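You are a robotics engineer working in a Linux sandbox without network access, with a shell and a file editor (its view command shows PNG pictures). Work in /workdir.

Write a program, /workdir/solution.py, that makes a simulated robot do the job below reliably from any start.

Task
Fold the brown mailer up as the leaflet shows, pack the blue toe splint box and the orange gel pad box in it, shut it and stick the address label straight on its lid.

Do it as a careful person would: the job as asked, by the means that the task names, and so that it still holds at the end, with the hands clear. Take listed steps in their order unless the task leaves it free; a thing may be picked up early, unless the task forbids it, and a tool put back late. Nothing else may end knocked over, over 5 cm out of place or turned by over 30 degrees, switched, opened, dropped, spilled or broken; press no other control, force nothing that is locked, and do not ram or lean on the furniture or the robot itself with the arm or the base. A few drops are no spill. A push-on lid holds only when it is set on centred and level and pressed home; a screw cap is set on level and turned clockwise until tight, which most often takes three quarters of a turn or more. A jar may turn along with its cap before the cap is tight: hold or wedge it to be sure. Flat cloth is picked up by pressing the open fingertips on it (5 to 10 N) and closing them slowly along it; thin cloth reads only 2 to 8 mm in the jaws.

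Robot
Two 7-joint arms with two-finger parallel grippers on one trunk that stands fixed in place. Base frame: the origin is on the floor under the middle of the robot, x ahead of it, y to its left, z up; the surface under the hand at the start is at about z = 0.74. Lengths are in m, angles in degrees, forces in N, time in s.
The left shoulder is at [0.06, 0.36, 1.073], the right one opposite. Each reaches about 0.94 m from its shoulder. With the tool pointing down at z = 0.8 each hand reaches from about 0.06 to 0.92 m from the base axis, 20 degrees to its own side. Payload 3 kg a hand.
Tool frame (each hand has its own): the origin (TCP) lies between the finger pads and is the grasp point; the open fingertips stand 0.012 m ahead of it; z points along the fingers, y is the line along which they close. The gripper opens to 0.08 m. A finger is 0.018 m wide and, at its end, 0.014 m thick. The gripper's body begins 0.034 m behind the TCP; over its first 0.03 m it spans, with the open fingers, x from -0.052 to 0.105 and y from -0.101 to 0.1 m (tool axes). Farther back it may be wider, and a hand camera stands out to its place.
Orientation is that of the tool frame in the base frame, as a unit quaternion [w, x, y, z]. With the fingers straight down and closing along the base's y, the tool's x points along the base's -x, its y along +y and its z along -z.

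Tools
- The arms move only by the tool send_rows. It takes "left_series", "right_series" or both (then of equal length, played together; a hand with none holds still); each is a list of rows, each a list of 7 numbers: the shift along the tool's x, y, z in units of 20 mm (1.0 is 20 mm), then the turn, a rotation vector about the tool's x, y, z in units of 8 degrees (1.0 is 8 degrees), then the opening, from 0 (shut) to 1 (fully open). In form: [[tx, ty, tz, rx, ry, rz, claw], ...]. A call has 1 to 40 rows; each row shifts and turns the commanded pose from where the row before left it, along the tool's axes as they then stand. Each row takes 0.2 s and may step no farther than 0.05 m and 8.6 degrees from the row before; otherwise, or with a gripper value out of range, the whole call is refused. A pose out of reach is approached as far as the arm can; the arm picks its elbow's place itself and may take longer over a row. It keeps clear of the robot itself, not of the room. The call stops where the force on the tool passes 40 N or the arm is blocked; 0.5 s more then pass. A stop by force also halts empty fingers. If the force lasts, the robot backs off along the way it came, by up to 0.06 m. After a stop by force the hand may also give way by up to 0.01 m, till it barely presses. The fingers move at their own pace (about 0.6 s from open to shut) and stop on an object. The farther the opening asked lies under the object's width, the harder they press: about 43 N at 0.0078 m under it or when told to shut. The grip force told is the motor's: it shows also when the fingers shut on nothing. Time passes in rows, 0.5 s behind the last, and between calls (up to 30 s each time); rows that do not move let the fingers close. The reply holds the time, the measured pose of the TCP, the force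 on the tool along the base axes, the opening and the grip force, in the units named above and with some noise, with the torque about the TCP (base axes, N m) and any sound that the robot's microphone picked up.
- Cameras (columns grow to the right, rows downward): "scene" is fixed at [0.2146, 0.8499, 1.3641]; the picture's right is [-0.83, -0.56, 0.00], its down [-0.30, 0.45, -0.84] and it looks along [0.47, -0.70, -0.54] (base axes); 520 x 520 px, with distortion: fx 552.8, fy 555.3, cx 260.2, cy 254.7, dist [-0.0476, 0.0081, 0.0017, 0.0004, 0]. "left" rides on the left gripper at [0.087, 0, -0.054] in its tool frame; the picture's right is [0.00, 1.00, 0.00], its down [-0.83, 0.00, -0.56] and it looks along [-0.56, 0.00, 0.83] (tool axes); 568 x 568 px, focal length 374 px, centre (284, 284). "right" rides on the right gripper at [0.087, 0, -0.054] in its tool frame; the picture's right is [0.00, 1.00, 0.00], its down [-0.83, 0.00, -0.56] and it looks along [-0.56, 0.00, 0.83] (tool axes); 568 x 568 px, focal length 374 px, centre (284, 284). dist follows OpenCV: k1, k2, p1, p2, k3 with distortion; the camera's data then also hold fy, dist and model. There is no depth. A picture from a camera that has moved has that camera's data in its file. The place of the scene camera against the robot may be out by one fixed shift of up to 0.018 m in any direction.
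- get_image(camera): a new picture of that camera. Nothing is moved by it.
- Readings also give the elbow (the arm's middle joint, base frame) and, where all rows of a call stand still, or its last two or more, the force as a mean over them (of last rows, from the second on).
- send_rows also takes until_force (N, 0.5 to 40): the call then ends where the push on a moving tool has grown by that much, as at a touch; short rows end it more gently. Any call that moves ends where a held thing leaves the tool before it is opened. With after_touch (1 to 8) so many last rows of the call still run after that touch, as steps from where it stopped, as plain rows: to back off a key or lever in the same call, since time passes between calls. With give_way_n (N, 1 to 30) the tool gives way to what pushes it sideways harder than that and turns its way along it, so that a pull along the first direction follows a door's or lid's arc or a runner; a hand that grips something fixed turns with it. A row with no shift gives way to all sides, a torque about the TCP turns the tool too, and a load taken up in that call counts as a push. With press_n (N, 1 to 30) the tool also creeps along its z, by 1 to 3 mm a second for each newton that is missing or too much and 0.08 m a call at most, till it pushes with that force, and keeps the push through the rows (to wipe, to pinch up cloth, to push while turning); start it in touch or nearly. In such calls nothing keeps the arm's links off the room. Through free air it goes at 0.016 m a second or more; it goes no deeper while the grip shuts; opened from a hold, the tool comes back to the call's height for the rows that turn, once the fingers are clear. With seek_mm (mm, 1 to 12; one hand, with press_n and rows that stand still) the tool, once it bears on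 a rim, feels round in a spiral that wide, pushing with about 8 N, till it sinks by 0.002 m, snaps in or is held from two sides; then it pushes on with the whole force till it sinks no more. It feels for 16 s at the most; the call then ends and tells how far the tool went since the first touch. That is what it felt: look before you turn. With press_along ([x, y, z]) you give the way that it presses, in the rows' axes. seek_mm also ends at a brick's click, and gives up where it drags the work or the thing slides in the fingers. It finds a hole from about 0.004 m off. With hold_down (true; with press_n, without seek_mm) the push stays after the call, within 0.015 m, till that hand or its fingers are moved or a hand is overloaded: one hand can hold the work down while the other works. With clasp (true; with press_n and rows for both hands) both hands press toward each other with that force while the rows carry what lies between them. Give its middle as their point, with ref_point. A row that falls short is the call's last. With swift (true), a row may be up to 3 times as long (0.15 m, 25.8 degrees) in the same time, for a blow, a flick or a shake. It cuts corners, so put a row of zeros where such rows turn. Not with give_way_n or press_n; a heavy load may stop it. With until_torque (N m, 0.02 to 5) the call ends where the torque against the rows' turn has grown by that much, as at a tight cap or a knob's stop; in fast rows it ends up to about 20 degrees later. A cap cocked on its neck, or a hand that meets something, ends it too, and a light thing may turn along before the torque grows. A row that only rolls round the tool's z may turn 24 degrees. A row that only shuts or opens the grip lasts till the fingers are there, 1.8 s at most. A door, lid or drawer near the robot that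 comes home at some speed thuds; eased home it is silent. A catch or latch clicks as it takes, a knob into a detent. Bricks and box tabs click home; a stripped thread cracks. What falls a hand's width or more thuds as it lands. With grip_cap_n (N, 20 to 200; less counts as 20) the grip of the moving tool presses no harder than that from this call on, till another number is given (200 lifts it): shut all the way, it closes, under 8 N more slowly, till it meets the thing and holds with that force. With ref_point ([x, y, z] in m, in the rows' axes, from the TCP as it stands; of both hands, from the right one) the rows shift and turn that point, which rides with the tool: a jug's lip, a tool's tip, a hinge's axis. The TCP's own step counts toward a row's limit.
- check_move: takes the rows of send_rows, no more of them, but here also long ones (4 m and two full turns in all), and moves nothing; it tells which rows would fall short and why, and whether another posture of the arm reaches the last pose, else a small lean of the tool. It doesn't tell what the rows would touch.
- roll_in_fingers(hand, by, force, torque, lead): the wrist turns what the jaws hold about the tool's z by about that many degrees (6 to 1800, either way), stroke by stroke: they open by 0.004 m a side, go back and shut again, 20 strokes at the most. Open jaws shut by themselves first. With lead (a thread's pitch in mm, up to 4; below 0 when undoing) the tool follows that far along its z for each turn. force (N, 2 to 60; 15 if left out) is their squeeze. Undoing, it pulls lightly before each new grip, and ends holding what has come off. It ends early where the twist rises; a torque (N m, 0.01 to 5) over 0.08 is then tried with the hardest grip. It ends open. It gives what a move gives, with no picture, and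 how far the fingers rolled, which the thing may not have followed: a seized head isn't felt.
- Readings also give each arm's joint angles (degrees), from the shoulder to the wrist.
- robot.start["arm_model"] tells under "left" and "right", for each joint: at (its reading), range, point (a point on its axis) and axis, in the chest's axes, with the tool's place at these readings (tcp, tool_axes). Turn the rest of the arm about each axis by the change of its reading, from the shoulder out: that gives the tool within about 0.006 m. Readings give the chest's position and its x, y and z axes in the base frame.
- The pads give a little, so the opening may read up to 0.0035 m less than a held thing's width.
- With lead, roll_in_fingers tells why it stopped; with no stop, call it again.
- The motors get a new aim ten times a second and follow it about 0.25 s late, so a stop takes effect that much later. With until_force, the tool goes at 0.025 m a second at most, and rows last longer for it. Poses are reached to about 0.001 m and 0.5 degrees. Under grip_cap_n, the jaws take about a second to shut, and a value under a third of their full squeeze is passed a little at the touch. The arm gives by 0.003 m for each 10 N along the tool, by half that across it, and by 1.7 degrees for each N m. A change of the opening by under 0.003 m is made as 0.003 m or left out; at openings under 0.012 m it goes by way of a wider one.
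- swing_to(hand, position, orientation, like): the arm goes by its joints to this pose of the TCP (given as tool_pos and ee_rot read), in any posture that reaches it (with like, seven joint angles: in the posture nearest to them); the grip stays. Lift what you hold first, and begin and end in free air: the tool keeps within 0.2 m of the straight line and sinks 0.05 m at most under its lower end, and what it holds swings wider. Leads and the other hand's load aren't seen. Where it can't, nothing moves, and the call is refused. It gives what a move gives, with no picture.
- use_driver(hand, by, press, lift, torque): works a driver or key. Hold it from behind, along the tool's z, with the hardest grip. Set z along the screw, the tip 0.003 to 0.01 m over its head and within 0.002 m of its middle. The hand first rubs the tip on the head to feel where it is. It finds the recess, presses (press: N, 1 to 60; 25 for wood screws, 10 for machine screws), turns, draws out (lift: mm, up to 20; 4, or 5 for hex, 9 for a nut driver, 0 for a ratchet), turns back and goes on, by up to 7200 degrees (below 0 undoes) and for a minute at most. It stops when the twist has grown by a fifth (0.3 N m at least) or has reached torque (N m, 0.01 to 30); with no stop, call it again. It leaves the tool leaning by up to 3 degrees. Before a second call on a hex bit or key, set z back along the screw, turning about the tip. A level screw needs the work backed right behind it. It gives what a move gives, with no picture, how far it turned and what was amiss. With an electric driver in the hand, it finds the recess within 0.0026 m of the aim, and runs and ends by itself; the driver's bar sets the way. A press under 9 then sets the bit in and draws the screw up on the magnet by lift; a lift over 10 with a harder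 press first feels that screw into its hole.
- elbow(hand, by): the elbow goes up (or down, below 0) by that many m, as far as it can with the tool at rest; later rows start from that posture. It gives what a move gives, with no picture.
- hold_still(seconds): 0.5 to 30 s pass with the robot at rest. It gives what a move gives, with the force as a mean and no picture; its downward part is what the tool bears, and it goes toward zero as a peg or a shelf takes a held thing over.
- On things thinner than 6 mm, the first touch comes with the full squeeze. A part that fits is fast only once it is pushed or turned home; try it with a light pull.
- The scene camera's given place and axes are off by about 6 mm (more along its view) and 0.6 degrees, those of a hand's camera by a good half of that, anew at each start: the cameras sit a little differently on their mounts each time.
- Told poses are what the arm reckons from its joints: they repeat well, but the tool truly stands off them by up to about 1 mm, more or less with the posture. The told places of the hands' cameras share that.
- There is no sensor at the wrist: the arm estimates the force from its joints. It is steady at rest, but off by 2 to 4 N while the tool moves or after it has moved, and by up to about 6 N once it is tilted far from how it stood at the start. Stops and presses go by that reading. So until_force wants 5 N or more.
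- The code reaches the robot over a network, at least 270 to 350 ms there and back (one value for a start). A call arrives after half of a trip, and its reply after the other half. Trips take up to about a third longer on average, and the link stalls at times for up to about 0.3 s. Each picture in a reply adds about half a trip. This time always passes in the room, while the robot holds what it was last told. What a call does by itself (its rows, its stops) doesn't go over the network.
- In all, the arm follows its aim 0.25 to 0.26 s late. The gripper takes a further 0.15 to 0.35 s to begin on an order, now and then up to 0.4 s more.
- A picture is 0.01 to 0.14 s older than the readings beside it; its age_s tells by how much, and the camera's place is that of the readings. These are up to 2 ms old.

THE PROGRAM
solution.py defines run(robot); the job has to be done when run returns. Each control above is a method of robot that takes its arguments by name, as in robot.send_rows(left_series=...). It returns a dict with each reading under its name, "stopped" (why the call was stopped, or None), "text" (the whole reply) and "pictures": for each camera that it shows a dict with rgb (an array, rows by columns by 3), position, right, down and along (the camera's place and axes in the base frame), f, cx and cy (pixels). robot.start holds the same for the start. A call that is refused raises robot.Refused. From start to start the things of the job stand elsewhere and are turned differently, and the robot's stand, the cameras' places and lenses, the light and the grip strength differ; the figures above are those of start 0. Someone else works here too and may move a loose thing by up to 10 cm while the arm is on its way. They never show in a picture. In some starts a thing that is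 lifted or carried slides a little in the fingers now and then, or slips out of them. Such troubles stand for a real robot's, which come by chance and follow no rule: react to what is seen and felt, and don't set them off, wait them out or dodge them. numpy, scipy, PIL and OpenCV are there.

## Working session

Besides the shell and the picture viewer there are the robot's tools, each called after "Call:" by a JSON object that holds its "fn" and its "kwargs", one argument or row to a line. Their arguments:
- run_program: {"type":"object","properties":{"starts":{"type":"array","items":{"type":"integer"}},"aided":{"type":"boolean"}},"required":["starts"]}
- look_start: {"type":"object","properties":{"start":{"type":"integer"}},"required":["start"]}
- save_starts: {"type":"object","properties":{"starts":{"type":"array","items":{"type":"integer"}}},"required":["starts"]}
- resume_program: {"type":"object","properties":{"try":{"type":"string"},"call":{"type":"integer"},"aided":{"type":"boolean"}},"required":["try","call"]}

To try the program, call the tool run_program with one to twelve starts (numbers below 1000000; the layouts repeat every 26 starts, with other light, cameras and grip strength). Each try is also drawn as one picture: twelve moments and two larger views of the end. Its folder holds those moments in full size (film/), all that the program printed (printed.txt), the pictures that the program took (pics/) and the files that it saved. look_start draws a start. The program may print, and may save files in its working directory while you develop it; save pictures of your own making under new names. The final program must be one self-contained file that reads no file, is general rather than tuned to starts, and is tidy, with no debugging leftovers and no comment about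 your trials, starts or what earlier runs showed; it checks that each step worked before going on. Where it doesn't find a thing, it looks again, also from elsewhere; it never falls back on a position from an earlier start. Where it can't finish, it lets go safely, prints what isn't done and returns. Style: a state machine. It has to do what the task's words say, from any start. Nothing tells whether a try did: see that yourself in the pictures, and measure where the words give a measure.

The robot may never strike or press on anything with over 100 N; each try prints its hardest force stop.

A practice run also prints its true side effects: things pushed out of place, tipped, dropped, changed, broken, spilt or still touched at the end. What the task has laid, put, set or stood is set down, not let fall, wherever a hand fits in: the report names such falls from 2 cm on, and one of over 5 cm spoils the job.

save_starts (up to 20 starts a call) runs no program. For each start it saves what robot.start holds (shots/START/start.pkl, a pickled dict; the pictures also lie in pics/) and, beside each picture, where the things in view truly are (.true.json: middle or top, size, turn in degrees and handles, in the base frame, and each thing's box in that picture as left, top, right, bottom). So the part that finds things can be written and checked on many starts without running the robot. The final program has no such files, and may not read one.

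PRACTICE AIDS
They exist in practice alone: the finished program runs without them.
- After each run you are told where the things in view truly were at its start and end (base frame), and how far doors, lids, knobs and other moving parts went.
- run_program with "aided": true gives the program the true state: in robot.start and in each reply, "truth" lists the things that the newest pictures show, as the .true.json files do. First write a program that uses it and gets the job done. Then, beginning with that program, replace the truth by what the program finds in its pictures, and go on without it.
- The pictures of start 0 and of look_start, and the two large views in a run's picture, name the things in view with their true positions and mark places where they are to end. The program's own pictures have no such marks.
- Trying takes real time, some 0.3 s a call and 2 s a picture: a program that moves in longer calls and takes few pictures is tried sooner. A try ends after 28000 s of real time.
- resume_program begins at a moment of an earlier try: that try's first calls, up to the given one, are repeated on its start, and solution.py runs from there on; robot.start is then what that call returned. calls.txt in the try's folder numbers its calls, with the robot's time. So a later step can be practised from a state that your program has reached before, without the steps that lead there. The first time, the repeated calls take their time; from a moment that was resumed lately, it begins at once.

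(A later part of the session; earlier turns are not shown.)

```bash
cd /workdir; cat src/4_job.py
```

```text
# ---------------------------------------------------------------- the job

class State(Enum):
    SURVEY = 'find the things'
    CLEAR = 'move the two boxes out of the way'
    WINGS = 'crease the wings of the lid'
    TUCK = 'crease the tuck flap'
    BACK_WALL = 'raise the back wall'
    FRONT_WALL = 'raise the front wall'
    LEFT_EARS = 'fold the left ears in'
    RIGHT_EARS = 'fold the right ears in'
    RIGHT_WALL = 'roll the right wall in'
    LEFT_WALL = 'roll the left wall in'
    PACK_BLUE = 'pack the toe splint box'
    PACK_ORANGE = 'pack the gel pad box'
    SHUT = 'shut the lid'
    LABEL = 'lay the label on the lid'
    DAB = 'press the label down'
    DONE = 'done'


TRIES = 4


def require(condition, trouble):
    if not condition:
        raise Setback(trouble)


class Job:
    """Each state looks, acts and checks, and returns the next one. After a Setback the hands
    are drawn clear and the state begins anew."""

    def __init__(self, robot):
        self.arms = Arms(robot)
        self.eyes = Eyes(self.arms)
        self.state, self.tries = State.SURVEY, 0
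        self.table = self.mailer = None
        self.folding = {}           # the angles expected of the hinges that have been worked on since the last look
        self.taken_at = None        # the pose at which the left hand took the box that it carries
        self.aside = 0              # how far the mailer has been slid away from a box that lay too near it

    def run(self):
        while self.state is not State.DONE and self.tries < TRIES:
            try:
                self.step()
            except (Setback, self.arms.robot.Refused) as trouble:
                print('Could not %s: %s.' % (self.state.value, trouble))
                self.tries += 1
                self.draw_clear()
        states = list(State)
        undone = [state.value for state in states[states.index(self.state):-1]]
        print('Not done: %s.' % '; '.join(undone) if undone else 'The mailer is packed, shut and labelled.')

    def step(self):
        if self.tries and self.table:
            self.watch()
        self.state, self.tries = getattr(self, self.state.name.lower())(), 0

    def draw_clear(self):
        """Sets down what is carried, opens the fingers and draws both hands back and then up."""
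        arms = self.arms
        arms.bearing.clear()
        hands = sorted(HANDS, key=lambda hand: (arms.opening(hand) < 7, -arms.aim[hand].height))
        for rise, hand in itertools.product((False, True), hands):
            try:
                if hand == 'left' and self.taken_at:
                    self.put_down(self.taken_at, self.headroom())
                arms.aim[hand] = arms.measured(hand)
                if arms.aim[hand].height < 195 and rise:
                    arms.move(hand, arms.aim[hand].above(200), 20)
                elif arms.aim[hand].height < 195:
                    arms.grip(hand, max(arms.opening(hand), 30), grip_cap_n=200)
                    arms.move(hand, arms.aim[hand].backed(60), 12)
            except (Setback, arms.robot.Refused) as trouble:
                print('The %s hand is not clear: %s.' % (hand, trouble))

    # ------------------------------------------------------------ looking

    def views_from(self, height=250, **poses):
        self.arms.travel(height, **poses)
        return self.eyes.views(list(poses))

    def scan(self):
        """Four views of the whole table, from other places at each new try."""
        dx, dy = 0.05 * ray(130 * self.tries) * bool(self.tries)
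        return [view for x, left, right, spin in ((0.45, 0.35, -0.2, 0), (0.6, 0.33, -0.15, 60)) for view in
                self.views_from(left=overhead((x + dx, left + dy), 270, spin=spin),
                                right=overhead((x + dx, right + dy), 270, spin=-spin))]

    def look(self, views):
        found = track_mailer(views, self.mailer, self.folding)
        require(found, 'the mailer is not in sight')
        self.mailer, self.folding = found, {}

    def retire(self, *hands):
        """Takes these hands, or both, to the places from which they watch the mailer."""
        arms = self.arms
        goals = {hand: lookout(hand, frame_of(self.mailer).at(0, PIVOT)) for hand in hands or HANDS}
        arms.release({hand: arms.aim[hand].above(self.headroom(arms.aim[hand], goal)) for hand, goal in goals.items()})
        for hand, goal in goals.items():
            arms.swing(hand, goal)

    def watch(self):
        """Looks at the mailer with both hands, if need be a second time from farther apart."""
        self.retire()
        views = self.eyes.views()
        try:
            self.look(views)
        except Setback:
            self.look(views + self.scan())

    def has_moved(self, views):
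        """Whether somebody has moved the mailer; if so, its new place is noted."""
        found = track_mailer(views, self.mailer, {})
        require(found, 'the mailer is not in sight')
        moved = apart(found, self.mailer) > 10 or abs(found['yaw'] - self.mailer['yaw']) > 4
        if moved:
            self.mailer = found
        return moved

    def confirm(self, hand):
        require(not self.has_moved(self.eyes.views([hand])), 'the mailer has moved')

    def require_angle(self, hinge, low, high):
        name = hinge if isinstance(hinge, str) else hinge[0]
        require(low <= self.mailer[hinge] <= high, 'the %s stands at %.0f degrees' % (name, self.mailer[hinge]))

    def headroom(self, *poses):
        """A height at which the fingertips pass over the feeder and the mailer, or over its parts along these poses."""
        corners = np.vstack(MAILER.solids(self.mailer))
        if poses:
            line = np.linspace(poses[0].tip, poses[-1].tip, 12)
            corners = corners[cdist(corners[:, :2], line[:, :2]).min(1) < 0.15]
        return max(120, (corners[:, 2].max(initial=0) - TABLE) * 1000 + 45)

    def survey(self):
        views = self.scan()
        mailer = search(MAILER, views, [view.brown for view in views], {'x': 620, 'y': 60, 'yaw': 0}, 264, 180, 12)
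        middle = frame_of(mailer).at(0, PIVOT)
        across = self.views_from(**{hand: lookout(hand, middle, 0.14) for hand in HANDS})
        behind = self.views_from(200, **{hand: overhead((0.68, middle[1] + 0.15 * sense), 200, spin=-150 * sense)
                                         for hand, sense in OUTWARD.items()})
        every = views + across + behind
        masks = [view.brown for view in every]
        mailer, _ = fit(MAILER, every, masks, mailer, ROUGH, (24, 12))
        self.mailer, share = fit(MAILER, every, masks, mailer, ROUGH, (12, 6, 4, 3), self.eyes.mount)
        require(share > 0.7, 'the mailer is not in sight')
        edge = table_edge(views[:2] + across, 0, np.arange(0.3, 0.56, 0.001), np.arange(-0.4, 0.5, 0.004))
        require(edge, "the table's front edge is not in sight")
        left = table_edge(views[2:3], 1, np.arange(0.5, 0.95, 0.002), np.arange(edge + 0.03, edge + 0.6, 0.004))
        require(left, "the table's left edge is not in sight")
        table = Table(edge, left)
        table.things = {name: find_good(views[::2], name, table.bounds) or find_good(every, name, table.bounds)
                        for name in GOODS}
        table.things['feeder'] = find_feeder(views[1::2], table.bounds)
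        for name, state in table.things.items():
            require(state, 'the %s box is not in sight' % name)
        table.choose_lane()
        self.table = table
        return State.CLEAR

    # ------------------------------------------------------------ the two boxes

    def locate(self, name):
        """Hovers over a box till it is seen right below the left hand. Returns whether that came about."""
        things, bounds = self.table.things, self.table.bounds
        for _ in range(4):
            before, hover = things[name], grasp_pose(things[name], 80)
            views = self.views_from(self.headroom(), left=hover.above(self.headroom(hover)))
            found = find_good(views, name, bounds)
            if not found:
                found = find_good(self.scan(), name, bounds)
                self.retire('right')
            if not found:
                break
            things[name] = found
            if apart(found, before) < 25:
                return True
        return False

    def find(self, name):
        require(self.locate(name), 'the %s box is not in sight' % name)

    def pick(self, name):
        arms, state = self.arms, self.table.things[name]
        room = min(clearance(other, size, border(state, GOODS[name])).min() for other, size in self.table.others(name))
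        grasp = grasp_pose(state, 76 if room > 35 else 62)
        arms.travel(0, left=grasp.above(120))
        arms.feel('left', grasp.raised(35))
        found = find_good(self.eyes.views(['left']), name, self.table.bounds)
        require(found and apart(found, state) < 15, 'the %s box has moved' % name)
        arms.feel('left', grasp)
        arms.grip('left', 0, grip_cap_n=20)
        require(abs(arms.opening('left') + 1.5 - GOODS[name][1]) < 4, 'the %s box is not in the fingers' % name)
        self.taken_at = arms.aim['left']
        self.carry(name, self.taken_at.raised(30))

    def carry(self, name, keys, step=20):
        self.arms.move('left', keys, step)
        if self.arms.opening('left') < GOODS[name][1] - 8:
            self.taken_at = None
            raise Setback('the %s box slipped out of the fingers' % name)

    def put_down(self, pose, height):
        arms, self.taken_at = self.arms, None
        arms.travel(height, left=pose.but(gap=0).raised(12))
        arms.move('left', pose.but(gap=0), 4, until_force=8)
        arms.grip('left', 66, grip_cap_n=200)
        arms.lift('left', 40)

    def clear(self):
        table = self.table
        for name in sorted(GOODS, key=lambda name: -table.things[name]['y']):
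            if table.in_the_way(name, table.things[name]) > -15:
                self.find(name)
            if table.in_the_way(name, table.things[name]) > 0:
                spot = table.parking(name, self.mailer)
                self.pick(name)
                self.carry(name, grasp_pose(spot, 0).raised(30))
                table.things[name] = spot
                self.put_down(grasp_pose(spot, 0), 0)
                self.find(name)
                require(table.in_the_way(name, table.things[name]) < 15, 'the %s box is still in the way' % name)
        return State.WINGS

    # ------------------------------------------------------------ the flat blank

    def place(self, goal, slack=1):
        """Drags the blank to goal and returns its frame there."""
        for _ in range(12):
            frame = frame_of(self.mailer, goal.side)
            off = [*(goal.centre - frame.centre)[:2] * 1000, wrap(goal.yaw - frame.yaw)]
            if (np.abs(off) < slack * np.array([3.5, 10, 1.5])).all():
                return frame
            self.drag(*self.table.plan_drag(self.mailer, goal))
        raise Setback('the mailer does not come to its place')

    def drag(self, end, hand, u):
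        """One stroke toward end, with the open fingers pressed on the card while the other hand watches."""
        arms, watcher = self.arms, other(hand)
        frames = glide(frame_of(self.mailer), end, 6, 1.8, PIVOT)
        frames = [frame for frame in frames if abs(frame.yaw - frames[0].yaw) < 101]
        spots, way = np.array([frame.at(u, 0) for frame in frames]), frames[-1].yaw - frames[0].yaw
        first = frames[0].pose((u, 0, 9), 90 if 'back' in self.mailer else 0, gap=78)
        outermost = max([*spots, frames[-1].at(0, PIVOT)], key=lambda spot: spot[1] * OUTWARD[watcher])
        near = np.linalg.norm(arms.aim[hand].tip - first.tip) < 0.06
        arms.travel(30 if near else self.headroom(), **{
            hand: first.but(spin=wrap(first.spin, SPIN_MID[hand] - way / 2, 180)),
            watcher: lookout(watcher, (frames[-1].at(0, PIVOT)[0], outermost[1]))})
        arms.press(hand, 21, 6)
        if not near:
            self.confirm(watcher)
        pressed, last = arms.aim[hand], spots[-1] - spots[-2]
        spots[-1] += 0.0025 * last / (np.linalg.norm(last) + 1e-4)        # the arm and the pads give a little
        arms.move(hand, [pressed.but(tip=spot + UP * pressed.height / 1000,
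                                     spin=pressed.spin + 1.06 * (frame.yaw - frames[0].yaw))
                         for spot, frame in zip(spots[1:], frames[1:])])
        self.mailer.update(state_of(frames[-1]))
        arms.lift(hand, 30)
        self.look(self.eyes.views([watcher]))

    def approach(self, hand, keys):
        """The keys, led by a pose above the first to which the hand can swing from its lookout."""
        start = lookout(hand, frame_of(self.mailer).at(0, PIVOT))
        return [keys[0].above(self.headroom(start, keys[0]))] + keys

    def pin(self, hand, pose, force, work):
        """Holds the blank down with one hand, checks its place with the other and takes that to its work."""
        arms, work = self.arms, self.approach(other(hand), work)
        self.retire()
        arms.enter(hand, self.approach(hand, [pose]), work)
        arms.move(hand, [pose.raised(50), pose], 25)
        arms.press(hand, force, 6)
        self.confirm(other(hand))
        arms.enter(other(hand), work)

    def crease(self, hand, hold, pose_at, length, deep, seconds, rest):
        """While the other hand presses at hold, gets under an overhanging flap and bends it to deep,
        so that it springs back to the angle in rest."""
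        arms, outside, last = self.arms, pose_at(-16, length + 12), pose_at(60)
        self.pin(other(hand), hold, 21, [outside] + arc(pose_at, -16, deep, 20) + [last, last.above(120)])
        arms.move(hand, outside.raised(32))
        arms.feel(hand, outside)
        arms.move(hand, pose_at(-16), 12)
        self.folding = rest
        arms.move(hand, arc(pose_at, -16, deep))
        arms.wait(seconds)
        arms.move(hand, arc(pose_at, deep, 60))
        arms.lift(other(hand), 30)
        self.watch()

    def wings(self):
        for side in (1, -1):
            angle = self.mailer.get(('wing', side), 0)
            if angle < 79:
                frame = self.place(self.table.station(155, 90, side), 1.6)
                worker, holder = hands_of(frame)
                hold = frame.pose((-44, 113, 10), 180, (-15 * (holder == 'right'), 0), 44)
                self.crease(worker, hold, partial(wing_pose, frame), 51, 151 if angle > 50 else 145, 5,
                            {('wing', side): 86})
        for side in (1, -1):
            self.require_angle(('wing', side), 79, 100)
        return State.TUCK

    def tuck(self):
        frame = self.place(self.table.station(32, 0, -1))
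        hold = frame.pose((-20, 144, 12), -90, (0, -24), 50)
        self.crease('left', hold, partial(tuck_pose, frame), 55, 160, 10 + 8 * self.tries, {'tuck': 98})
        self.require_angle('tuck', 75, 115)
< truncated lines 313-379 >
...is not in the fingers')

    def way_out(self, pinch):
        return [pinch.backed(50), pinch.backed(50).above(self.headroom(pinch)).but(lean=(0, 0))]

    def let_go(self, hand):
        self.retire(other(hand))
        self.arms.grip(hand, 34)
        self.arms.move(hand, self.way_out(self.arms.aim[hand]), 20)

    def hold(self, goal, work=None, lean=(0, 0)):
        """Pinches the front wall with the holding hand of goal and slides the mailer there by it,
        in a posture that leaves the other hand room for its work."""
        arms, (hand, worker), frame = self.arms, hands_of(goal), frame_of(self.mailer, goal.side)
        steps = glide(frame, Frame(goal.centre, wrap(goal.yaw, frame.yaw)), 15, 6)
        slide, pinch = [front_pinch(step, lean) for step in steps], frame.shifted(front_pinch(frame, lean, 34), v=-4)
        self.retire()
        arms.enter(hand, self.approach(hand, [pinch.backed(45)] + slide), work, self.way_out(slide[-1]))
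        arms.move(hand, pinch.backed(45))
        self.confirm(worker)
        arms.move(hand, [pinch, front_pinch(frame, lean, 34)], 15)
        self.pinch(hand, 'the front wall', CARD)
        arms.move(hand, slide)
        self.mailer.update(state_of(goal))
        require(arms.opening(hand) > CARD / 2, 'the front wall slipped out of the fingers')

    def fold_ears(self, side):
        arms, station = self.arms, self.table.station
        frame = station(110, -90, side) if side < 0 else station(80, -105, side, -30)
        holder, hand = hands_of(frame)
        ways = {ear: ear_paths(frame, ear) for ear in EAR_SWEEPS}
        self.hold(frame, sum(ways['front ear'], []), (-22, -4))       # leaning out, so that the ear clears the base
        self.folding = {(ear, side): 83 for ear in ways}
        for ear, (come, sweep, leave) in ways.items():
            if self.mailer.get((ear, side), 0) < (70 if self.tries > 1 else 58):
                arms.enter(hand, come + sweep + leave)
                arms.move(hand, come[1])
                arms.move(hand, sweep[0], 15)
                arms.move(hand, sweep[1:], 9)
                arms.wait(3 + 5 * self.tries)
                arms.move(hand, leave, 12)
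                self.retire(hand)
        self.let_go(holder)
        self.watch()
        for ear in ways:
            self.require_angle((ear, side), 58, 180)

    def left_ears(self):
        self.fold_ears(-1)
        return State.RIGHT_EARS

    def right_ears(self):
        self.fold_ears(1)
        return State.RIGHT_WALL

    def roll_wall(self, side):
        arms, station = self.arms, self.table.station
        frame = station(25, -90, side, 110) if side < 0 else station(80, -105, side)
        holder, hand = hands_of(frame)
        under, up, over, down = roll_paths(frame)
        out = [wall_pose(frame, 32, 34, 95), wall_pose(frame, 90, 34, 95), wall_pose(frame, 120, 34, 167)]
        way = [under[0].above(120), *under, *up, *over, *down, wall_pose(frame, 20, 34), *out]
        self.hold(frame, way, (-22, 0))
        arms.enter(hand, way)
        arms.move(hand, under[0])
        arms.feel(hand, under[1])
        arms.move(hand, under[2], 12)
        self.folding = {(panel, side): 90 for panel in ('outer', 'top', 'inner')}
        arms.move(hand, up)
        arms.move(hand, over, 6)
        arms.move(hand, down, 6, 5)
        latched = self.latch(hand, frame)
        arms.move(hand, out, 12)
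        self.let_go(holder)
        self.watch()
        require(latched, 'the tabs of the wall did not click home')
        self.require_angle(('outer', side), 75, 105)

    def latch(self, hand, frame):
        """Squeezes the double wall flat and bears down on it with the palm, while the fingers keep its tabs
        over their slots. Returns whether they have clicked home."""
        arms = self.arms
        arms.heard = ''
        for gap in (8.7, 8.3, 9, 8, 8.5):
            arms.move(hand, wall_pose(frame, 26, 34), 6)
            arms.grip(hand, 0)
            arms.wait(6)
            arms.grip(hand, 16)
            arms.send({hand: [wall_pose(frame, 26, gap)] * 4})
            arms.move(hand, arms.aim[hand].raised(-5), 3)
            for _ in range(11):
                missing = 33 - np.linalg.norm(arms.force(hand))
                if 'click' in arms.heard:
                    break
                if missing > 2 and arms.aim[hand].height > 5:
                    arms.move(hand, arms.aim[hand].raised(-min(missing / 4, 3)))
                else:
                    arms.wait(2)
            arms.move(hand, wall_pose(frame, 21, arms.aim[hand].gap), 4)
            arms.grip(hand, 34)
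            if 'click' in arms.heard:
                arms.press(hand, 26, 2)
                arms.wait(3)
                arms.lift(hand, 12)
                return True
        return False

    def right_wall(self):
        self.roll_wall(1)
        return State.LEFT_WALL

    def left_wall(self):
        self.roll_wall(-1)
        self.mailer['back'] = 90
        return State.PACK_BLUE

    # ------------------------------------------------------------ packing, shutting and labelling

    def bring(self, goal):
        """Slides the folded mailer to goal, unless it is there, and returns its frame."""
        frame = frame_of(self.mailer)
        if np.linalg.norm(goal.centre - frame.centre) > 0.015 or abs(wrap(goal.yaw - frame.yaw)) > 8:
            self.hold(goal.sided(-1))
            self.let_go('right')
            self.folding = {'lid': self.mailer['lid']}
            self.watch()
        return frame_of(self.mailer, goal.side)

    def packed(self, name, frame, under):
        """Whether the box is seen lying in the mailer."""
        x, y, _ = frame.at(0, 0)
        views = self.views_from(self.headroom(), left=frame.pose((30, -10, 200), 180, gap=80))
        return bool(find_good(views, name, (x - 0.04, x + 0.04, y - 0.05, y + 0.05), under))

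    def make_room(self):
        """Slides the mailer away from a box that lies or leans beside it, and pushes one that hangs on its rim in."""
        self.aside = 100
        frame = self.bring(self.table.station(90, -90, right=self.aside))
        self.arms.travel(self.headroom(), left=packing_pose(frame, -155, 0, 120, -12))
        self.arms.feel('left', packing_pose(frame, -155, 0, 68, -12))
        self.arms.move('left', packing_pose(frame, -62, 0, 68, -12), 5, until_force=12)
        self.arms.move('left', self.arms.aim['left'].backed(50))
        return frame

    def lay_flat(self, name, frame):
        """Tips the box over if it has come to stand or lean beside the mailer."""
        arms, spot = self.arms, frame.at(-240, 0)
        for heading in (75, 0, 40):
            views = [view for spin in (0, -90)
                     for view in self.views_from(self.headroom(), left=overhead(spot, 180, 0.14, spin))]
            middle = middle_of(views, name, spot)
            height = 0 if middle is None else frame.of(middle)[2]
            if height < 22:
                return
            start, end = (Frame(middle, heading).pose((u, 0, 1.1 * height), 180, gap=10) for u in (-62, 30))
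            arms.travel(self.headroom(), left=start.above(125))
            arms.feel('left', start)
            arms.move('left', end, 5, until_force=12)
            self.table.things[name] = state_of(Frame(end.tip, 90))

    def pack(self, name, under):
        """Lays a box in the mailer, on the height under. It comes in from the side, below the open lid."""
        arms, frame = self.arms, self.bring(self.table.station(90, -90, right=self.aside))
        if not self.locate(name) or apart(self.table.things[name], self.mailer) < 220:
            frame = self.make_room()
            if self.packed(name, frame, under):
                return
        if self.aside or self.tries:
            self.lay_flat(name, frame)
            self.find(name)
        self.pick(name)
        pose, (u, v, _) = partial(packing_pose, frame), frame.of(arms.aim['left'].tip)
        self.carry(name, [pose(min(u, -230), v, 42), pose(-210, 0, 45)])
        self.confirm('right')
        self.carry(name, [pose(-175, 0, 92, -12), pose(0, 0, 92, -12), pose(0, 2, max(42, under + 27), -8)], 36)
        arms.move('left', pose(0, 2, max(27, under + 12), -8), 5, until_force=10)
        self.taken_at = None
        arms.grip('left', GOODS[name][1] + 5.5, grip_cap_n=200)
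        arms.move('left', [arms.aim['left'].backed(60), pose(-20, -35, 100).but(gap=60)], 15)
        require(self.packed(name, frame, under), 'the %s box is not in the mailer' % name)

    def pack_blue(self):
        self.pack('blue', CARD)
        return State.PACK_ORANGE

    def pack_orange(self):
        self.pack('orange', CARD + GOODS['blue'][2])
        return State.SHUT

    def shut(self):
        """The left hand raises the lid and bends the tuck flap between its fingers, so that the flap
        goes in behind the front wall. The right hand holds the mailer till the lid is upright."""
        arms, slope, bent = self.arms, 90 + self.mailer['lid'], self.mailer['tuck'] - 5
        wide_open = slope < 90
        frame = self.bring(self.table.station(125, 0, -1)) if wide_open else frame_of(self.mailer, -1)
        pinch, first = side_pinch(frame, 24), straddle_pose(frame, slope, bent)
        come = self.approach('left', [first.backed(110), first.backed(35)])
        bend = [first] + [straddle_pose(frame, max(raised, min(slope, 128)), max(folded, bent)) for raised, folded in (
            (42, 52), (58, 57), (72, 62), (84, 72), (90, 88), (92, 104), (94, 126))]
        lower = [straddle_pose(frame, *key) for key in (
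            (110, 126), (124, 126), (136, 126), (146, 124), (152, 122, 32), (157, 118, 29), (162, 112, 25))
            if key[0] > min(slope, 128)]
        close = [lid_pose(frame, *key) for key in ((163, -14, 64), (167, -6, 66), (173, 4, 66), (180, 8, 66))]
        self.retire()
        if wide_open:
            arms.enter('right', self.approach('right', [pinch.backed(70), pinch]), come + bend, [pinch.backed(100)])
            arms.move('right', [pinch.backed(70), pinch.backed(45)])
            self.confirm('left')
            arms.feel('right', pinch)
            self.pinch('right', 'the side wall', 9)
        arms.enter('left', come + bend, after=lower + close)
        arms.move('left', come)
        self.folding = {'lid': 90, 'tuck': 90}
        arms.move('left', bend, 8)
        arms.wait(5 + 5 * self.tries)
        if wide_open:
            arms.grip('right', 20)
            arms.move('right', [pinch.backed(30), pinch.backed(100)], 25)
            arms.swing('right', lookout('right', frame.centre, 0.28))
        arms.move('left', lower, 5)
        arms.move('left', close, 4)
        arms.move('left', arms.aim['left'].raised(-6), 2)
        arms.wait(10)
        arms.move('left', arms.aim['left'].raised(30), 5)
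        self.mailer.update({('wing', side): 90 for side in (1, -1)})
        self.watch()
        self.require_angle('lid', 84, 100)
        return State.LABEL

    def find_label(self):
        table = self.table
        for back, spin in ((0.03, 0), (0.05, 40), (0.05, -40)):
            spot = frame_of(table.things['feeder']).at(0, -LABEL_OUT)
            views = self.views_from(200, right=overhead(spot, 200, back, spin))
            table.things['feeder'] = find_feeder(views, table.bounds) or find_feeder(self.scan()[1::2], table.bounds)
            require(table.things['feeder'], 'the feeder is not in sight')
            label = find_label(views, table.things['feeder'])
            if label:
                return frame_of(label)
        raise Setback('there is no label on the feeder')

    def label_on_lid(self):
        self.retire()
        views = self.eyes.views()
        self.look(views)
        return label_over_lid(views, frame_of(self.mailer), LID_HINGE[1])

    def take_label(self):
        """Takes the label in the way that the arm can follow best. Returns the skew and the side of the camera."""
        arms, label = self.arms, self.find_label()

        def keys(grasp):
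            return sum([*taking_paths(label, *grasp), *laying_paths(frame_of(self.mailer), *grasp)], [])

        def merit(grasp):
            return max([own for own, _ in arms.courses('right', keys(grasp))], default=-np.inf) - abs(grasp[0]) / 5
        grasp = max(itertools.product((0, 15, -15, 30, -30), (0, 180)), key=merit)
        reach, peel = taking_paths(label, *grasp)
        arms.enter('right', keys(grasp))
        arms.move('right', reach[:2], 20)
        arms.feel('right', reach[2])
        arms.move('right', peel[:1] * 4 + peel[1:3], 4)
        arms.move('right', peel[3])
        require(arms.opening('right') > 0.15, 'the label is not in the fingers')
        return grasp

    def label(self):
        """Sees how the label sits in the fingers, lays its far end on the lid and holds that while they let go."""
        if self.tries and self.label_on_lid():
            return State.DAB
        arms, (skew, camera) = self.arms, self.take_label()
        for _ in range(TRIES):
            frame = frame_of(self.mailer)
            hover, _, _ = laying_paths(frame, skew, camera)
            arms.move('right', hover)
            arms.enter('left', [lookout('left', frame.centre, 0.06), dab_pose(frame, 60, 90), dab_pose(frame, 30, 70)])
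            views = self.eyes.views(['left'])
            if not track_mailer(views, self.mailer, {}):
                self.retire('left')
                views = self.eyes.views(['left'])
            if not self.has_moved(views):
                break
        held = Frame(hover[1].tip, frame.yaw)
        seen = label_over_lid(views, Frame(held.at(0, LABEL_GRIP), frame.yaw), hover[1].height, -32, skew)
        label = frame_of(seen) if seen else Frame(held.at(0, LABEL_GRIP), frame.yaw)
        _, lower, leave = laying_paths(frame, skew + frame.yaw - label.yaw, camera, label.of(held.centre))
        arms.move('right', [lower[0].raised(12), lower[0]], 12)
        arms.move('right', lower[1:], 3)
        arms.move('left', [dab_pose(frame, 90, 150), dab_pose(frame, 60, 90), dab_pose(frame, 34, 70)], 15)
        arms.press('left', 9, 6)
        arms.move('right', leave[:4], 3)
        arms.move('right', leave[4:])
        arms.lift('left', 15)
        return State.DAB

    def dab(self):
        arms, frame = self.arms, frame_of(self.mailer)
        arms.travel(70, left=dab_pose(frame, 32, 75))
        for v in range(32, -41, -12):
            arms.move('left', dab_pose(frame, v, 70), 10)
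            arms.press('left', 12, 7)
            arms.lift('left', 14)
        self.retire('left')
        arms.move('right', arms.aim['right'].above(240))
        label = self.label_on_lid()
        require(label, 'the label is not seen on the lid')
        require(apart(label, self.mailer) < 15, 'the label is not in the middle of the lid')
        require(abs(label['yaw'] - self.mailer['yaw']) < 4, 'the label is not straight')
        return State.DONE


def run(robot):
    Job(robot).run()
```

```bash
cd /workdir; sed -n 310,382p src/4_job.py; cat src/2_vision.py
```

```text
        hold = frame.pose((-20, 144, 12), -90, (0, -24), 50)
        self.crease('left', hold, partial(tuck_pose, frame), 55, 160, 10 + 8 * self.tries, {'tuck': 98})
        self.require_angle('tuck', 75, 115)
        return State.BACK_WALL

    def buckle(self, poses):
        """Pushes along the lid, pose by pose, till it gives way."""
        peak = 0
        for pose in poses:
            self.arms.move('left', pose, 12)
            push = np.linalg.norm(self.arms.force('left'))
            if push < peak - 8:
                return
            peak = max(peak, push)
        raise Setback('the lid does not bend back')

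    def back_wall(self):
        """Led by the tuck flap, the lid and the back wall first rise as one. A push along them then bends
        the lid back, and the lid pushes the wall over far enough to stay upright. The right hand holds
        the base down, first near the crease and then out of the wall's way."""
        arms, frame = self.arms, self.place(self.table.station(32, 0, -1), 3)

        def straight(*keys):
            return [tuck_pinch(frame, span * ray(rise), slope) for rise, span, slope in keys]

        def bent(*keys):
            return [tuck_pinch(frame, BACK_SPAN * ray(wall) + LID_SPAN * ray(lid), slope) for wall, lid, slope in keys]
        wall = self.mailer.get('back', 0)
        lid = wall + self.mailer.get('lid', 0)
        pinch = bent((wall, lid, min(lid + self.mailer['tuck'], 90)))[0].but(gap=42)
        rise = straight(*[key for key in ((7, 171, 90), (15, 171, 92), (25, 171, 95), (35, 171, 98), (48, 171, 95),
                                          (60, 171, 98), (68, 171, 90), (74, 171, 82)) if key[0] > wall])
        sink = straight((68, 171, 76), (60, 171, 70), (48, 171, 60), (35, 171, 52), (22, 171, 46))
        over = bent((90, 25, 70), (105, 33, 70), (120, 40, 68), (135, 44, 65), (150, 46, 65), (165, 48, 65))
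        near, far = (frame.pose((-25, v, 12), -90, (0, -25), 80) for v in (-4, -26))
        self.pin('right', near, 22, [pinch.backed(50), pinch] + rise + sink + over)
        arms.move('left', pinch.backed(50))
        arms.move('left', pinch, 12)
        self.pinch('left', 'the tuck flap', CARD)
        self.folding = {'back': 85, 'lid': -62, 'tuck': 49}
        if wall - lid < 25:
            arms.move('left', rise + rise[-1:] * 10 + sink, 12)
        arms.move('right', [near.raised(-2), far.raised(-2)], 8)
        arms.press('right', 22, 4)
        if wall - lid < 25:
            self.buckle(straight(*[(22, span, 46) for span in range(163, 126, -4)]))
            arms.move('left', bent((66, 3, 55), (78, 14, 66)), 6)
        arms.move('left', over, 6)
        arms.wait(15 + 5 * self.tries)
        arms.move('left', bent((150, 46, 65), (135, 42, 65), (115, 36, 68), (100, 31, 72), (88, 27, 78)), 6)
        arms.grip('left', 36)
        arms.move('left', arms.aim['left'].backed(50))
        arms.lift('right', 20)
        self.mailer.update({('back ear', side): -42 for side in (1, -1)})
        self.watch()
        self.require_angle('back', 68, 100)
        return State.FRONT_WALL

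    def front_wall(self):
        frame = self.place(self.table.station(32, 0, -1), 3)
        hold = frame.pose((-111, 21, 10), 90, gap=80)
        self.crease('right', hold, partial(front_pose, frame), 60, 139, 28, {'front': 79})
        self.require_angle('front', 62, 100)
        return State.LEFT_EARS

    # ------------------------------------------------------------ the ends

    def pinch(self, hand, what, thickness):
        self.arms.send({hand: [self.arms.aim[hand].but(gap=0)] * 3})
        require(abs(self.arms.opening(hand) - thickness) < 0.3 * thickness + 0.7, what + ' is not in the fingers')

    def way_out(self, pinch):
        return [pinch.backed(50), pinch.backed(50).above(self.headroom(pinch)).but(lean=(0, 0))]

# ---------------------------------------------------------------- models of the things

CARD = 3.0


def mailer_panels():
    """The flat blank. name: (parent, a point on the hinge, direction away from the hinge, outline)."""
    panels = {
        'base': (None, None, None, oblong(-93.2, 93.2, -56.5, 56.5)),
        'front': ('base', (0, -56.5), (0, -1),
                  [(-90, -56.5), (-90, -116.6), (-11, -116.6), (0, -106), (11, -116.6), (90, -116.6), (90, -56.5)]),
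        'back': ('base', (0, 56.5), (0, 1), oblong(-90, 90, 56.5, 117.9)),
        'lid': ('back', (0, 117.9), (0, 1), oblong(-82, 82, 117.9, 227)),
        'tuck': ('lid', (0, 227), (0, 1), [(-77, 227), (77, 227), (77, 263), (71.3, 275.5), (59, 281.7),
                                           (-59, 281.7), (-71.3, 275.5), (-77, 263)])}
    ear = [(89.9, 59), (138, 59), (142, 62.5), (142, 99.2), (116, 113.5), (89.9, 114.5)]
    wing = [(82, 120), (92, 122), (104, 129), (115, 140), (126, 155), (133.3, 166), (133.3, 202.2), (82, 220.7)]
    inner = [(161.1, 53.3), (219.7, 50.4), (221.7, 38), (221.7, 22), (219.7, 18)]
    for side in (1, -1):
        for name, parent, hinge, outline in (
                ('front ear', 'front', 89.9, [(u, -v) for u, v in ear]),
                ('back ear', 'back', 89.9, ear),
                ('wing', 'lid', 82, wing),
                ('outer', 'base', 93.2, oblong(93.2, 154.3, -57.5, 57.5)),
                ('top', ('outer', side), 154.3, oblong(154.3, 161.1, -54, 54)),
                ('inner', ('top', side), 161.1, inner + [(u, -v) for u, v in inner[::-1]])):
            panels[name, side] = parent, (side * hinge, 0), (side, 0), [(side * u, v) for u, v in outline]
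    return panels


class Shape:
    """Hinged flat panels that reach from low to high. A state of it is a dict with x, y (mm),
    yaw and the angle of each panel that is not flat."""

    def __init__(self, panels, low, high, spacing):
        self.panels, self.low, self.high = panels, low, high
        rim = []
        for index, panel in enumerate(panels.values()):
            outline = np.array(panel[3], float)
            following = np.roll(outline, -1, 0)
            sense = np.sign((outline[:, 0] * following[:, 1] - outline[:, 1] * following[:, 0]).sum())
            for a, b in zip(outline, following):
                length = np.linalg.norm(b - a)
                along, count = (b - a) / length, max(1, int(length / spacing))
                rim += [(index, *(a + (b - a) * k), *along, sense * along[1], -sense * along[0])
                        for k in (np.arange(count) + 0.5) / count]
        rim = np.array(rim)
        self.owner, self.rim, self.along, self.out = rim[:, 0].astype(int), rim[:, 1:3], rim[:, 3:5], rim[:, 5:7]

    def frames(self, state):
        placed = {None: (turn([0, 0, state['yaw']]), np.array([state['x'], state['y'], TABLE * 1000]))}
        for name, (parent, hinge, away, _) in self.panels.items():
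            axes, origin = placed[parent]
            if state.get(name):
                fold = turn(np.array([away[1], -away[0], 0]) * state[name])
                pivot = np.array([*hinge, (self.low + self.high) / 2])
                axes, origin = axes @ fold, origin + axes @ (pivot - fold @ pivot)
            placed[name] = axes, origin
        return [np.array([placed[name][i] for name in self.panels]) / 1000 for i in (0, 1)]

    @staticmethod
    def place(frames, owner, uv, w):
        return np.einsum('nij,nj->ni', frames[0][owner], np.c_[uv, np.broadcast_to(w, len(uv))]) + frames[1][owner]

    def solids(self, state):
        frames = self.frames(state)
        return [np.vstack([self.place(frames, [i] * len(panel[3]), panel[3], w) for w in (self.low, self.high)])
                for i, panel in enumerate(self.panels.values())]

    def footprint(self, state):
        return self.place(self.frames(state), self.owner, self.rim, 0)

    def contour(self, view, state):
        """The rim points that lie on the silhouette: their indices, heights, pixels and outward normals."""
        frames = self.frames(state)

        def pixels(uv, w=(self.low + self.high) / 2):
            return view.pixel(self.place(frames, self.owner, uv, w))
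        middle = pixels(self.rim)
        normal = (pixels(self.rim + self.along) - middle)[:, ::-1] * [1, -1]
        normal /= np.linalg.norm(normal, axis=1)[:, None] + 1e-9
        normal *= np.sign(((pixels(self.rim + self.out) - middle) * normal).sum(1))[:, None]
        low, high = pixels(self.rim, self.low), pixels(self.rim, self.high)
        top = ((high - low) * normal).sum(1) > 0
        edge, body = np.where(top[:, None], high, low), view.paint(self.solids(state))
        keep = np.flatnonzero((sample(body, edge + 2.5 * normal) + sample(body, edge + 6 * normal) < 0.01)
                              & (sample(view.free, edge) > 0.99))
        return keep, np.where(top, self.high, self.low)[keep], edge[keep], normal[keep]


def slab(length, width, low, high):
    return Shape({'body': (None, None, None, oblong(-length / 2, length / 2, -width / 2, width / 2))}, low, high, 4)


def frame_of(state, side=1):
    return Frame((state['x'] / 1000, state['y'] / 1000), state['yaw'], side)


def state_of(frame):
    return {'x': frame.centre[0] * 1000, 'y': frame.centre[1] * 1000, 'yaw': frame.yaw}


def apart(a, b):
    return np.hypot(a['x'] - b['x'], a['y'] - b['y'])


MAILER = Shape(mailer_panels(), 0, CARD, 6)
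GOODS = {'blue': (105, 48, 18), 'orange': (85, 50, 17)}
# The sign of a box's warmth, its least size, and the share of it that still counts at the box's edge.
TINTS = {'blue': (-1, 0.1, 0.1), 'orange': (1, 0.27, 0.3)}
FEEDER_SIZE = (118, 107, 75)
FEEDER = slab(*FEEDER_SIZE[:2], 0, FEEDER_SIZE[2])
LABEL_SIZE, LABEL_HEIGHT = (60, 80), 75
LABEL_OUT = 48              # from the middle of the feeder's body to that of the label
LABEL_GRIP = 28             # from the middle of the label to where it is pinched
ROUGH = {'x': 30, 'y': 30, 'yaw': 20}


# ---------------------------------------------------------------- vision

def sample(image, pixels, order=1):
    return map_coordinates(image, [pixels[..., 1] - 0.5, pixels[..., 0] - 0.5], order=order, cval=0)


def closed(mask, size):
    return cv2.morphologyEx(np.float32(mask), cv2.MORPH_CLOSE, np.ones((size, size)))


class View:
    """A picture of a hand's camera, as brightness and warmth against the colour of the table."""

    def __init__(self, eyes, hand, picture, solids):
        self.eyes, self.hand = eyes, hand
        self.eye = np.array(picture['position'])
        self.axes = np.array([picture[key] for key in ('right', 'down', 'along')]).T
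        self.focal, self.centre = picture['f'], np.array([picture['cx'], picture['cy']])
        self.size = picture['rgb'].shape[:2]
        self.free = 1 - cv2.dilate(self.paint(solids), np.ones((11, 11)))       # not hidden by a hand
        self.free[:4] = self.free[-4:] = self.free[:, :4] = self.free[:, -4:] = 0
        rgb = cv2.GaussianBlur(np.float32(picture['rgb']), (0, 0), 0.8)
        if hand not in eyes.white:
            eyes.white[hand] = self.table_colour(rgb)
        rgb /= eyes.white[hand]
        self.light = rgb.mean(2)
        self.warm = (rgb[..., 0] - rgb[..., 2]) / (3 * self.light + 0.05)
        self.brown = np.clip(np.minimum(self.warm / 0.15, (0.4 - self.warm) / 0.1), 0, 1)

    def table_colour(self, rgb):
        x, y = np.meshgrid(np.arange(0.5, 0.8, 0.004), np.arange(-0.55, 0.55, 0.004))
        pixels = self.pixel(np.c_[x.ravel(), y.ravel(), np.full(x.size, TABLE)])
        column, row = pixels[sample(self.free, pixels, 0) > 0].astype(int).T
        colours = rgb[row, column]
        return np.median(colours[(np.ptp(colours, axis=1) < 0.25 * colours.max(1)) & (colours.max(1) > 80)], 0)

    def camera(self):
        """Place and axes of the camera, with the error of its mount taken out."""
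        mount = self.eyes.mount[self.hand]
        axes = self.axes @ turn(mount[3:])
        return self.eye + axes @ mount[:3] / 1000, axes

    def pixel(self, points):
        eye, axes = self.camera()
        local = (points - eye) @ axes
        return self.centre + self.focal * local[..., :2] / np.maximum(local[..., 2:], 1e-3)

    def ground(self, pixels, height):
        eye, axes = self.camera()
        rays = np.c_[(pixels - self.centre) / self.focal, np.ones(len(pixels))] @ axes.T
        return eye + rays * ((TABLE + height / 1000 - eye[2]) / np.minimum(rays[:, 2], -1e-3))[:, None]

    def paint(self, solids):
        """The silhouette of convex solids, each given by its corners and cut off just before the lens."""
        image = np.zeros(self.size, np.uint8)
        for corners in solids:
            depth = (corners - self.eye) @ self.axes[:, 2] - 0.02
            ahead, behind = np.flatnonzero(depth > 0), np.flatnonzero(depth <= 0)
            cuts = [corners[i] + (corners[j] - corners[i]) * depth[i] / (depth[i] - depth[j])
                    for i in ahead for j in behind]
            if len(ahead):
                outline = np.int32(np.clip(self.pixel(np.vstack([corners[ahead], *cuts])) - 0.5, -2e4, 2e4) * 8)
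                cv2.fillConvexPoly(image, cv2.convexHull(outline), 1, shift=3)
        return np.float32(image)


class Eyes:
    def __init__(self, arms):
        self.arms = arms
        self.mount = {hand: np.zeros(6) for hand in HANDS}      # shift (mm) and turn (degrees) of each camera
        self.white = {}

    def views(self, hands=HANDS):
        return [View(self, hand, self.arms.robot.get_image(camera=hand)['pictures'][hand],
                     [solid for other in HANDS for solid in self.hand_solids(other, other != hand)]) for hand in hands]

    def hand_solids(self, hand, whole):
        half = self.arms.opening(hand) / 2
        boxes = [((-11, 11), (s * (half - 2), s * (half + thick)), z)
                 for s in (1, -1) for thick, z in ((17, (-7, 14)), (28, (-36, -7)))]
        if whole:
            boxes += [((-33, 33), (-104, 104), (-150, -33)), ((-56, 116), (-20, 20), (-100, -42)),
                      ((-58, 58), (-58, 58), (-350, -105))]
        pose = self.arms.measured(hand)
        return [pose.points(list(itertools.product(*box))) for box in boxes]


def find_steps(view, mask, pixels, normals, reach):
    """How far along each normal the mask steps down, and whether it does so at all."""
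    offsets = np.arange(-reach - 5, reach + 5.1, 0.5)
    line = pixels[:, None] + offsets[:, None] * normals[:, None]
    total, seen = np.cumsum(sample(mask, line), 1), sample(view.free, line, 0)
    i, n = np.arange(10, len(offsets) - 10), np.arange(len(pixels))
    step = (2 * total[:, i] - total[:, i - 10] - total[:, i + 10]) / 10 * seen[:, i - 10] * seen[:, i + 10]
    best = (step * (1 - 0.3 * abs(offsets[i]) / reach)).argmax(1)
    k = i[best]
    inside, outside = (total[n, k - 6] - total[n, k - 10]) / 4, (total[n, k + 10] - total[n, k + 6]) / 4
    level = ((total[n, k + 6] - total[n, k - 6]) / 12 - outside) / np.maximum(inside - outside, 0.1)
    return offsets[k] + 0.25 + 6 * (level - 0.5), step[n, best] > 0.5


def fit(shape, views, masks, state, spread, reaches, mounts=None):
    """Fits the silhouette to the masks by the entries of state that spread names (with how far each may be
    out), and by the cameras' mounts if given. Returns the state and the share of the contour that fits."""
    keys, hands = list(spread), list(mounts or ())
    prior = np.r_[[state.get(key, 0.0) for key in keys], np.zeros(6 * len(hands))]
    sigma = np.r_[list(spread.values()), [3, 3, 4, 0.35, 0.35, 0.35] * len(hands)]

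    def unpack(values):
        for i, hand in enumerate(hands):
            mounts[hand] = values[len(keys) + 6 * i:][:6].copy()
        return {**state, **dict(zip(keys, values))}

    def misfit(values):
        frames = shape.frames(unpack(values))
        return np.concatenate([(view.pixel(shape.place(frames, shape.owner[i], shape.rim[i], w)) * normals).sum(1)
                               - goal for view, i, w, normals, goal in matches])

    def cost(values):
        error, scale = misfit(values), reach / 4
        return np.r_[np.sign(error) * scale * np.sqrt(np.log1p((error / scale) ** 2)), (values - prior) / sigma]
    values = prior
    for reach in reaches:
        matches, count = [], 0
        for view, mask in zip(views, masks):
            i, w, pixels, normals = shape.contour(view, unpack(values))
            offset, good = find_steps(view, mask, pixels, normals, reach)
            matches.append((view, i[good], w[good], normals[good], ((pixels * normals).sum(1) + offset)[good]))
            count += len(i)
        solution = least_squares(lambda z: cost(prior + sigma * z), (values - prior) / sigma, max_nfev=12)
        values = prior + sigma * solution.x
    return unpack(values), (abs(misfit(values)) < 2.5).sum() / max(count, 30)


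def search(shape, views, masks, state, reach, turns, step):
    """The place within reach and turns of state where the mask lies just inside the contour and not outside it."""
    grid = np.arange(-reach, reach + 1, step)
    shifts = np.array([(x, y, 0) for x in grid for y in grid])[:, None] / 1000
    yaws = np.arange(-turns, turns + 1, 6)
    frames = shape.frames(state)
    centre, some = frames[1][0], np.arange(0, len(shape.rim), 1 + len(shape.rim) // 200)
    inner, outer = (shape.place(frames, shape.owner[some], shape.rim[some] + d * shape.out[some], shape.high)
                    for d in (-step, step))
    score = np.zeros((len(yaws), len(shifts)))
    for view, mask in zip(views, masks):
        vote = (cv2.GaussianBlur(mask, (0, 0), 3) - 0.5) * view.free
        hulls = [cv2.convexHull(np.float32(view.pixel(solid))) for solid in shape.solids(state)]
        clear = [all(cv2.pointPolygonTest(hull, pixel, False) < 0 for hull in hulls)
                 for pixel in view.pixel(outer).tolist()]
        points, sign = np.vstack([inner[clear], outer[clear]]), np.repeat([1, -1], sum(clear))
        for j, yaw in enumerate(yaws):
            score[j] += sample(vote, view.pixel(centre + (points - centre) @ turn([0, 0, yaw]).T + shifts), 0) @ sign
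    j, i = np.unravel_index(score.argmax(), score.shape)
    x, y, _ = (centre + shifts[i, 0]) * 1000
    return {**state, 'x': x, 'y': y, 'yaw': state['yaw'] + yaws[j]}


def settle(views, state, before):
    """Changes the mailer's place, and the hinges that have been folded from their angles before,
    while its silhouette comes to cover more brown. A fold may have sprung back or failed altogether."""
    votes = [(view.brown - 0.5) * view.free for view in views]
    best = -np.inf

    def attempt(changes, gain):
        nonlocal state, best
        solids = MAILER.solids({**state, **changes})
        cover = sum(float((view.paint(solids) * vote).sum()) for view, vote in zip(views, votes))
        if cover > best + gain:
            state, best = {**state, **changes}, cover

    def refine(keys, steps):
        for step, key, sense in itertools.product(steps, keys, (1, -1)):
            attempt({key: state[key] + sense * step / (3 if key == 'yaw' else 1)}, 15)
    meant = state
    attempt({}, 0)
    refine(ROUGH, (12, 6, 3))
    for hinges, share in itertools.product([before, *zip(before)], (0, 0.2, 0.4, 0.6, 1)):
        attempt({key: before[key] + share * (meant[key] - before[key]) for key in hinges}, 100)
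    refine([*ROUGH, *before], (12, 12, 6, 6, 3))
    return state


def track_mailer(views, state, fresh):
    """The mailer near its last state, or wherever it has been moved to; None if it isn't seen.
    fresh holds the angles expected of the hinges that have been folded since."""
    before, state = {key: state.get(key, 0) for key in fresh}, {**state, **fresh}
    masks = [view.brown for view in views]
    spread = {**dict.fromkeys(state, 4), **ROUGH, **dict.fromkeys(fresh, 20)}
    best, best_share = None, 0.55
    for moved in (False, True):
        start = search(MAILER, views, masks, state, 132, 42, 12) if moved else state
        found, share = fit(MAILER, views, masks, settle(views, start, before), spread, (16, 8, 5))
        if share > best_share + 0.1 * moved:
            best, best_share = found, share
        if best_share > 0.75:
            break
    return best


def table_edge(views, axis, across, along):
    """The first of the places across at which a line (x or y constant, by axis) runs along a step in colour."""
    grid = np.broadcast_arrays(across[:, None], along)
    points = np.stack([grid[axis], grid[1 - axis], np.full(grid[0].shape, TABLE)], -1)
    steps, seen = 0, 0
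    for view in views:
        pixels = view.pixel(points)
        usable = sample(view.free * (1 - cv2.dilate(np.float32(view.warm > 0.08), np.ones((9, 9)))), pixels, 0)
        usable = usable[4:] * usable[:-4]
        colour = np.log(sample(view.light, pixels) + 0.05), 5 * sample(view.warm, pixels)
        steps = steps + (np.minimum(np.hypot(*(c[4:] - c[:-4] for c in colour)) / 0.12, 1) * usable).sum(1)
        seen = seen + usable.sum(1)
    score = steps / (seen + 20)
    strong = np.flatnonzero(score > max(0.4, 0.6 * score.max()))
    return across[2 + strong[0] + score[strong[0]:][:5].argmax()] if len(strong) else None


def patches(views, masks, height, area, bounds):
    """States at the middles of the patches of the masks that are about area (cm2) large, the likeliest first."""
    found = []
    for view, mask in zip(views, masks):
        solid = cv2.morphologyEx(np.uint8(mask * view.free), cv2.MORPH_OPEN, np.ones((3, 3)))
        for outline in cv2.findContours(np.uint8(closed(solid, 7)), cv2.RETR_EXTERNAL, cv2.CHAIN_APPROX_SIMPLE)[0]:
            hull = cv2.convexHull(np.float32(view.ground(outline[:, 0] + 0.5, height)[:, :2]))
            x, y = cv2.minAreaRect(hull)[0]
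            off = abs(np.log(cv2.contourArea(hull) * 1e4 / area + 1e-9))
            if off < 1.1 and bounds[0] < x < bounds[1] and bounds[2] < y < bounds[3]:
                found.append((off + 3 * np.hypot(x - view.eye[0], y - view.eye[1]), x * 1000, y * 1000))
    return [{'x': x, 'y': y, 'yaw': 0} for _, x, y in sorted(found)[:4]]


def find_good(views, name, bounds, under=0):
    """The blue or the orange box, by its colour and the white band on its top; under: the height it lies at."""
    length, width, height = GOODS[name]
    box = slab(length, width, under, under + height)
    sense, least, faintest = TINTS[name]
    tints = [sense * view.warm for view in views]
    best, best_share = None, 0.3
    for state in patches(views, [tint > least for tint in tints], box.high, 42, bounds):
        frame, near, masks = frame_of(state), [], []
        disc, ring = (np.array([frame.at(*r * ray(a), box.high) for a in range(0, 360, 10) for r in radii])
                      for radii in ((6, 12, 18, 24), (70, 85)))
        for view, tint in zip(views, tints):
            around = view.pixel(ring)
            around = around[sample(view.free, around, 0) > 0]
            level = np.percentile(sample(tint, view.pixel(disc)), 90)
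            if len(around) > 12 and level > least + 0.03:
                floor, light = (np.median(sample(image, around)) for image in (tint, view.light))
                colour = np.clip(((tint - floor) / max(level - floor, 0.05) - faintest) / 0.15, 0, 1)
                white = np.clip((view.light / light - 1.12) / 0.2, 0, 1) * (abs(view.warm) < 0.11)
                near.append(view)
                masks.append(closed(np.maximum(colour, white), 7))
        if near:
            state, share = fit(box, near, masks, search(box, near, masks, state, 20, 90, 4), ROUGH, (10, 6, 4))
            if share > best_share:
                best, best_share = state, share
    return best


def middle_of(views, name, spot):
    """The point at which two views agree about the middle of a box near spot, however it stands, or None."""
    sense, least, _ = TINTS[name]
    sights = []
    for view in views:
        pixels = np.argwhere((sense * view.warm > least + 0.08) * view.free)[:, ::-1] + 0.5
        pixels = pixels[np.linalg.norm(view.ground(pixels, 40) - spot, axis=1) < 0.14]
        if len(pixels) < 200:
            return None
        sights.append(view.ground(pixels.mean(0, keepdims=True), np.arange(80)))
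    return np.mean(sights, 0)[np.linalg.norm(sights[0] - sights[1], axis=1).argmin()]


def find_feeder(views, bounds):
    """The dark body of the feeder, turned so that its label sticks out toward -v."""
    masks = [np.float32(np.clip((0.8 - view.light) / 0.3, 0, 1) * (abs(view.warm) < 0.1)) for view in views]
    for state in patches(views, [mask > 0.7 for mask in masks], 45, 200, bounds):
        state, _ = fit(FEEDER, views, masks, search(FEEDER, views, masks, state, 32, 45, 8), ROUGH, (16, 8))

        def paleness(yaw):
            frame = frame_of({**state, 'yaw': yaw})
            front = np.array([frame.at(u, v, LABEL_HEIGHT) for u in range(-20, 21, 5) for v in range(-50, -14, 5)])
            return sum(sample(view.light * view.free, view.pixel(front)).sum() for view in views)
        yaw = wrap(max(state['yaw'] + 90 * np.arange(4), key=paleness))
        state, share = fit(FEEDER, views, masks, {**state, 'yaw': yaw}, ROUGH, (12, 6))
        if share > 0.3:
            return state
    return None


def find_label(views, feeder):
    """The label on the feeder, by its edges against the dark body."""
    frame = frame_of(feeder)
    masks = [closed(np.clip((view.light - 0.5) / 0.45, 0, 1), 5) for view in views]
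    state, share = fit(slab(*LABEL_SIZE, LABEL_HEIGHT, LABEL_HEIGHT + 0.2), views, masks,
                       state_of(Frame(frame.at(0, -LABEL_OUT), frame.yaw)), {'x': 5, 'y': 5, 'yaw': 3}, (10, 5, 3))
    return state if share > 0.35 else None


def label_over_lid(views, expected, height, droop=0, skew=0):
    """The label, by its edges against the mailer. It is at height where it is pinched and droops from there,
    in the direction of the fingers, which are askew to it by skew."""
    panel = None, (0, -LABEL_GRIP), ray(90 + skew), oblong(-30, 30, -40, 40)
    shape = Shape({'droop': panel}, height, height + 0.2, 4)
    masks = [closed((1 - view.brown) * np.clip((view.light - 0.6) / 0.3, 0, 1), 7) for view in views]
    spread = {'x': 6, 'y': 6, 'yaw': 10, 'droop': 15 if droop else 0.1}
    state, share = fit(shape, views, masks, {**state_of(expected), 'droop': droop}, spread, (28, 14, 6, 3))
    return state if share > 0.3 else None
```

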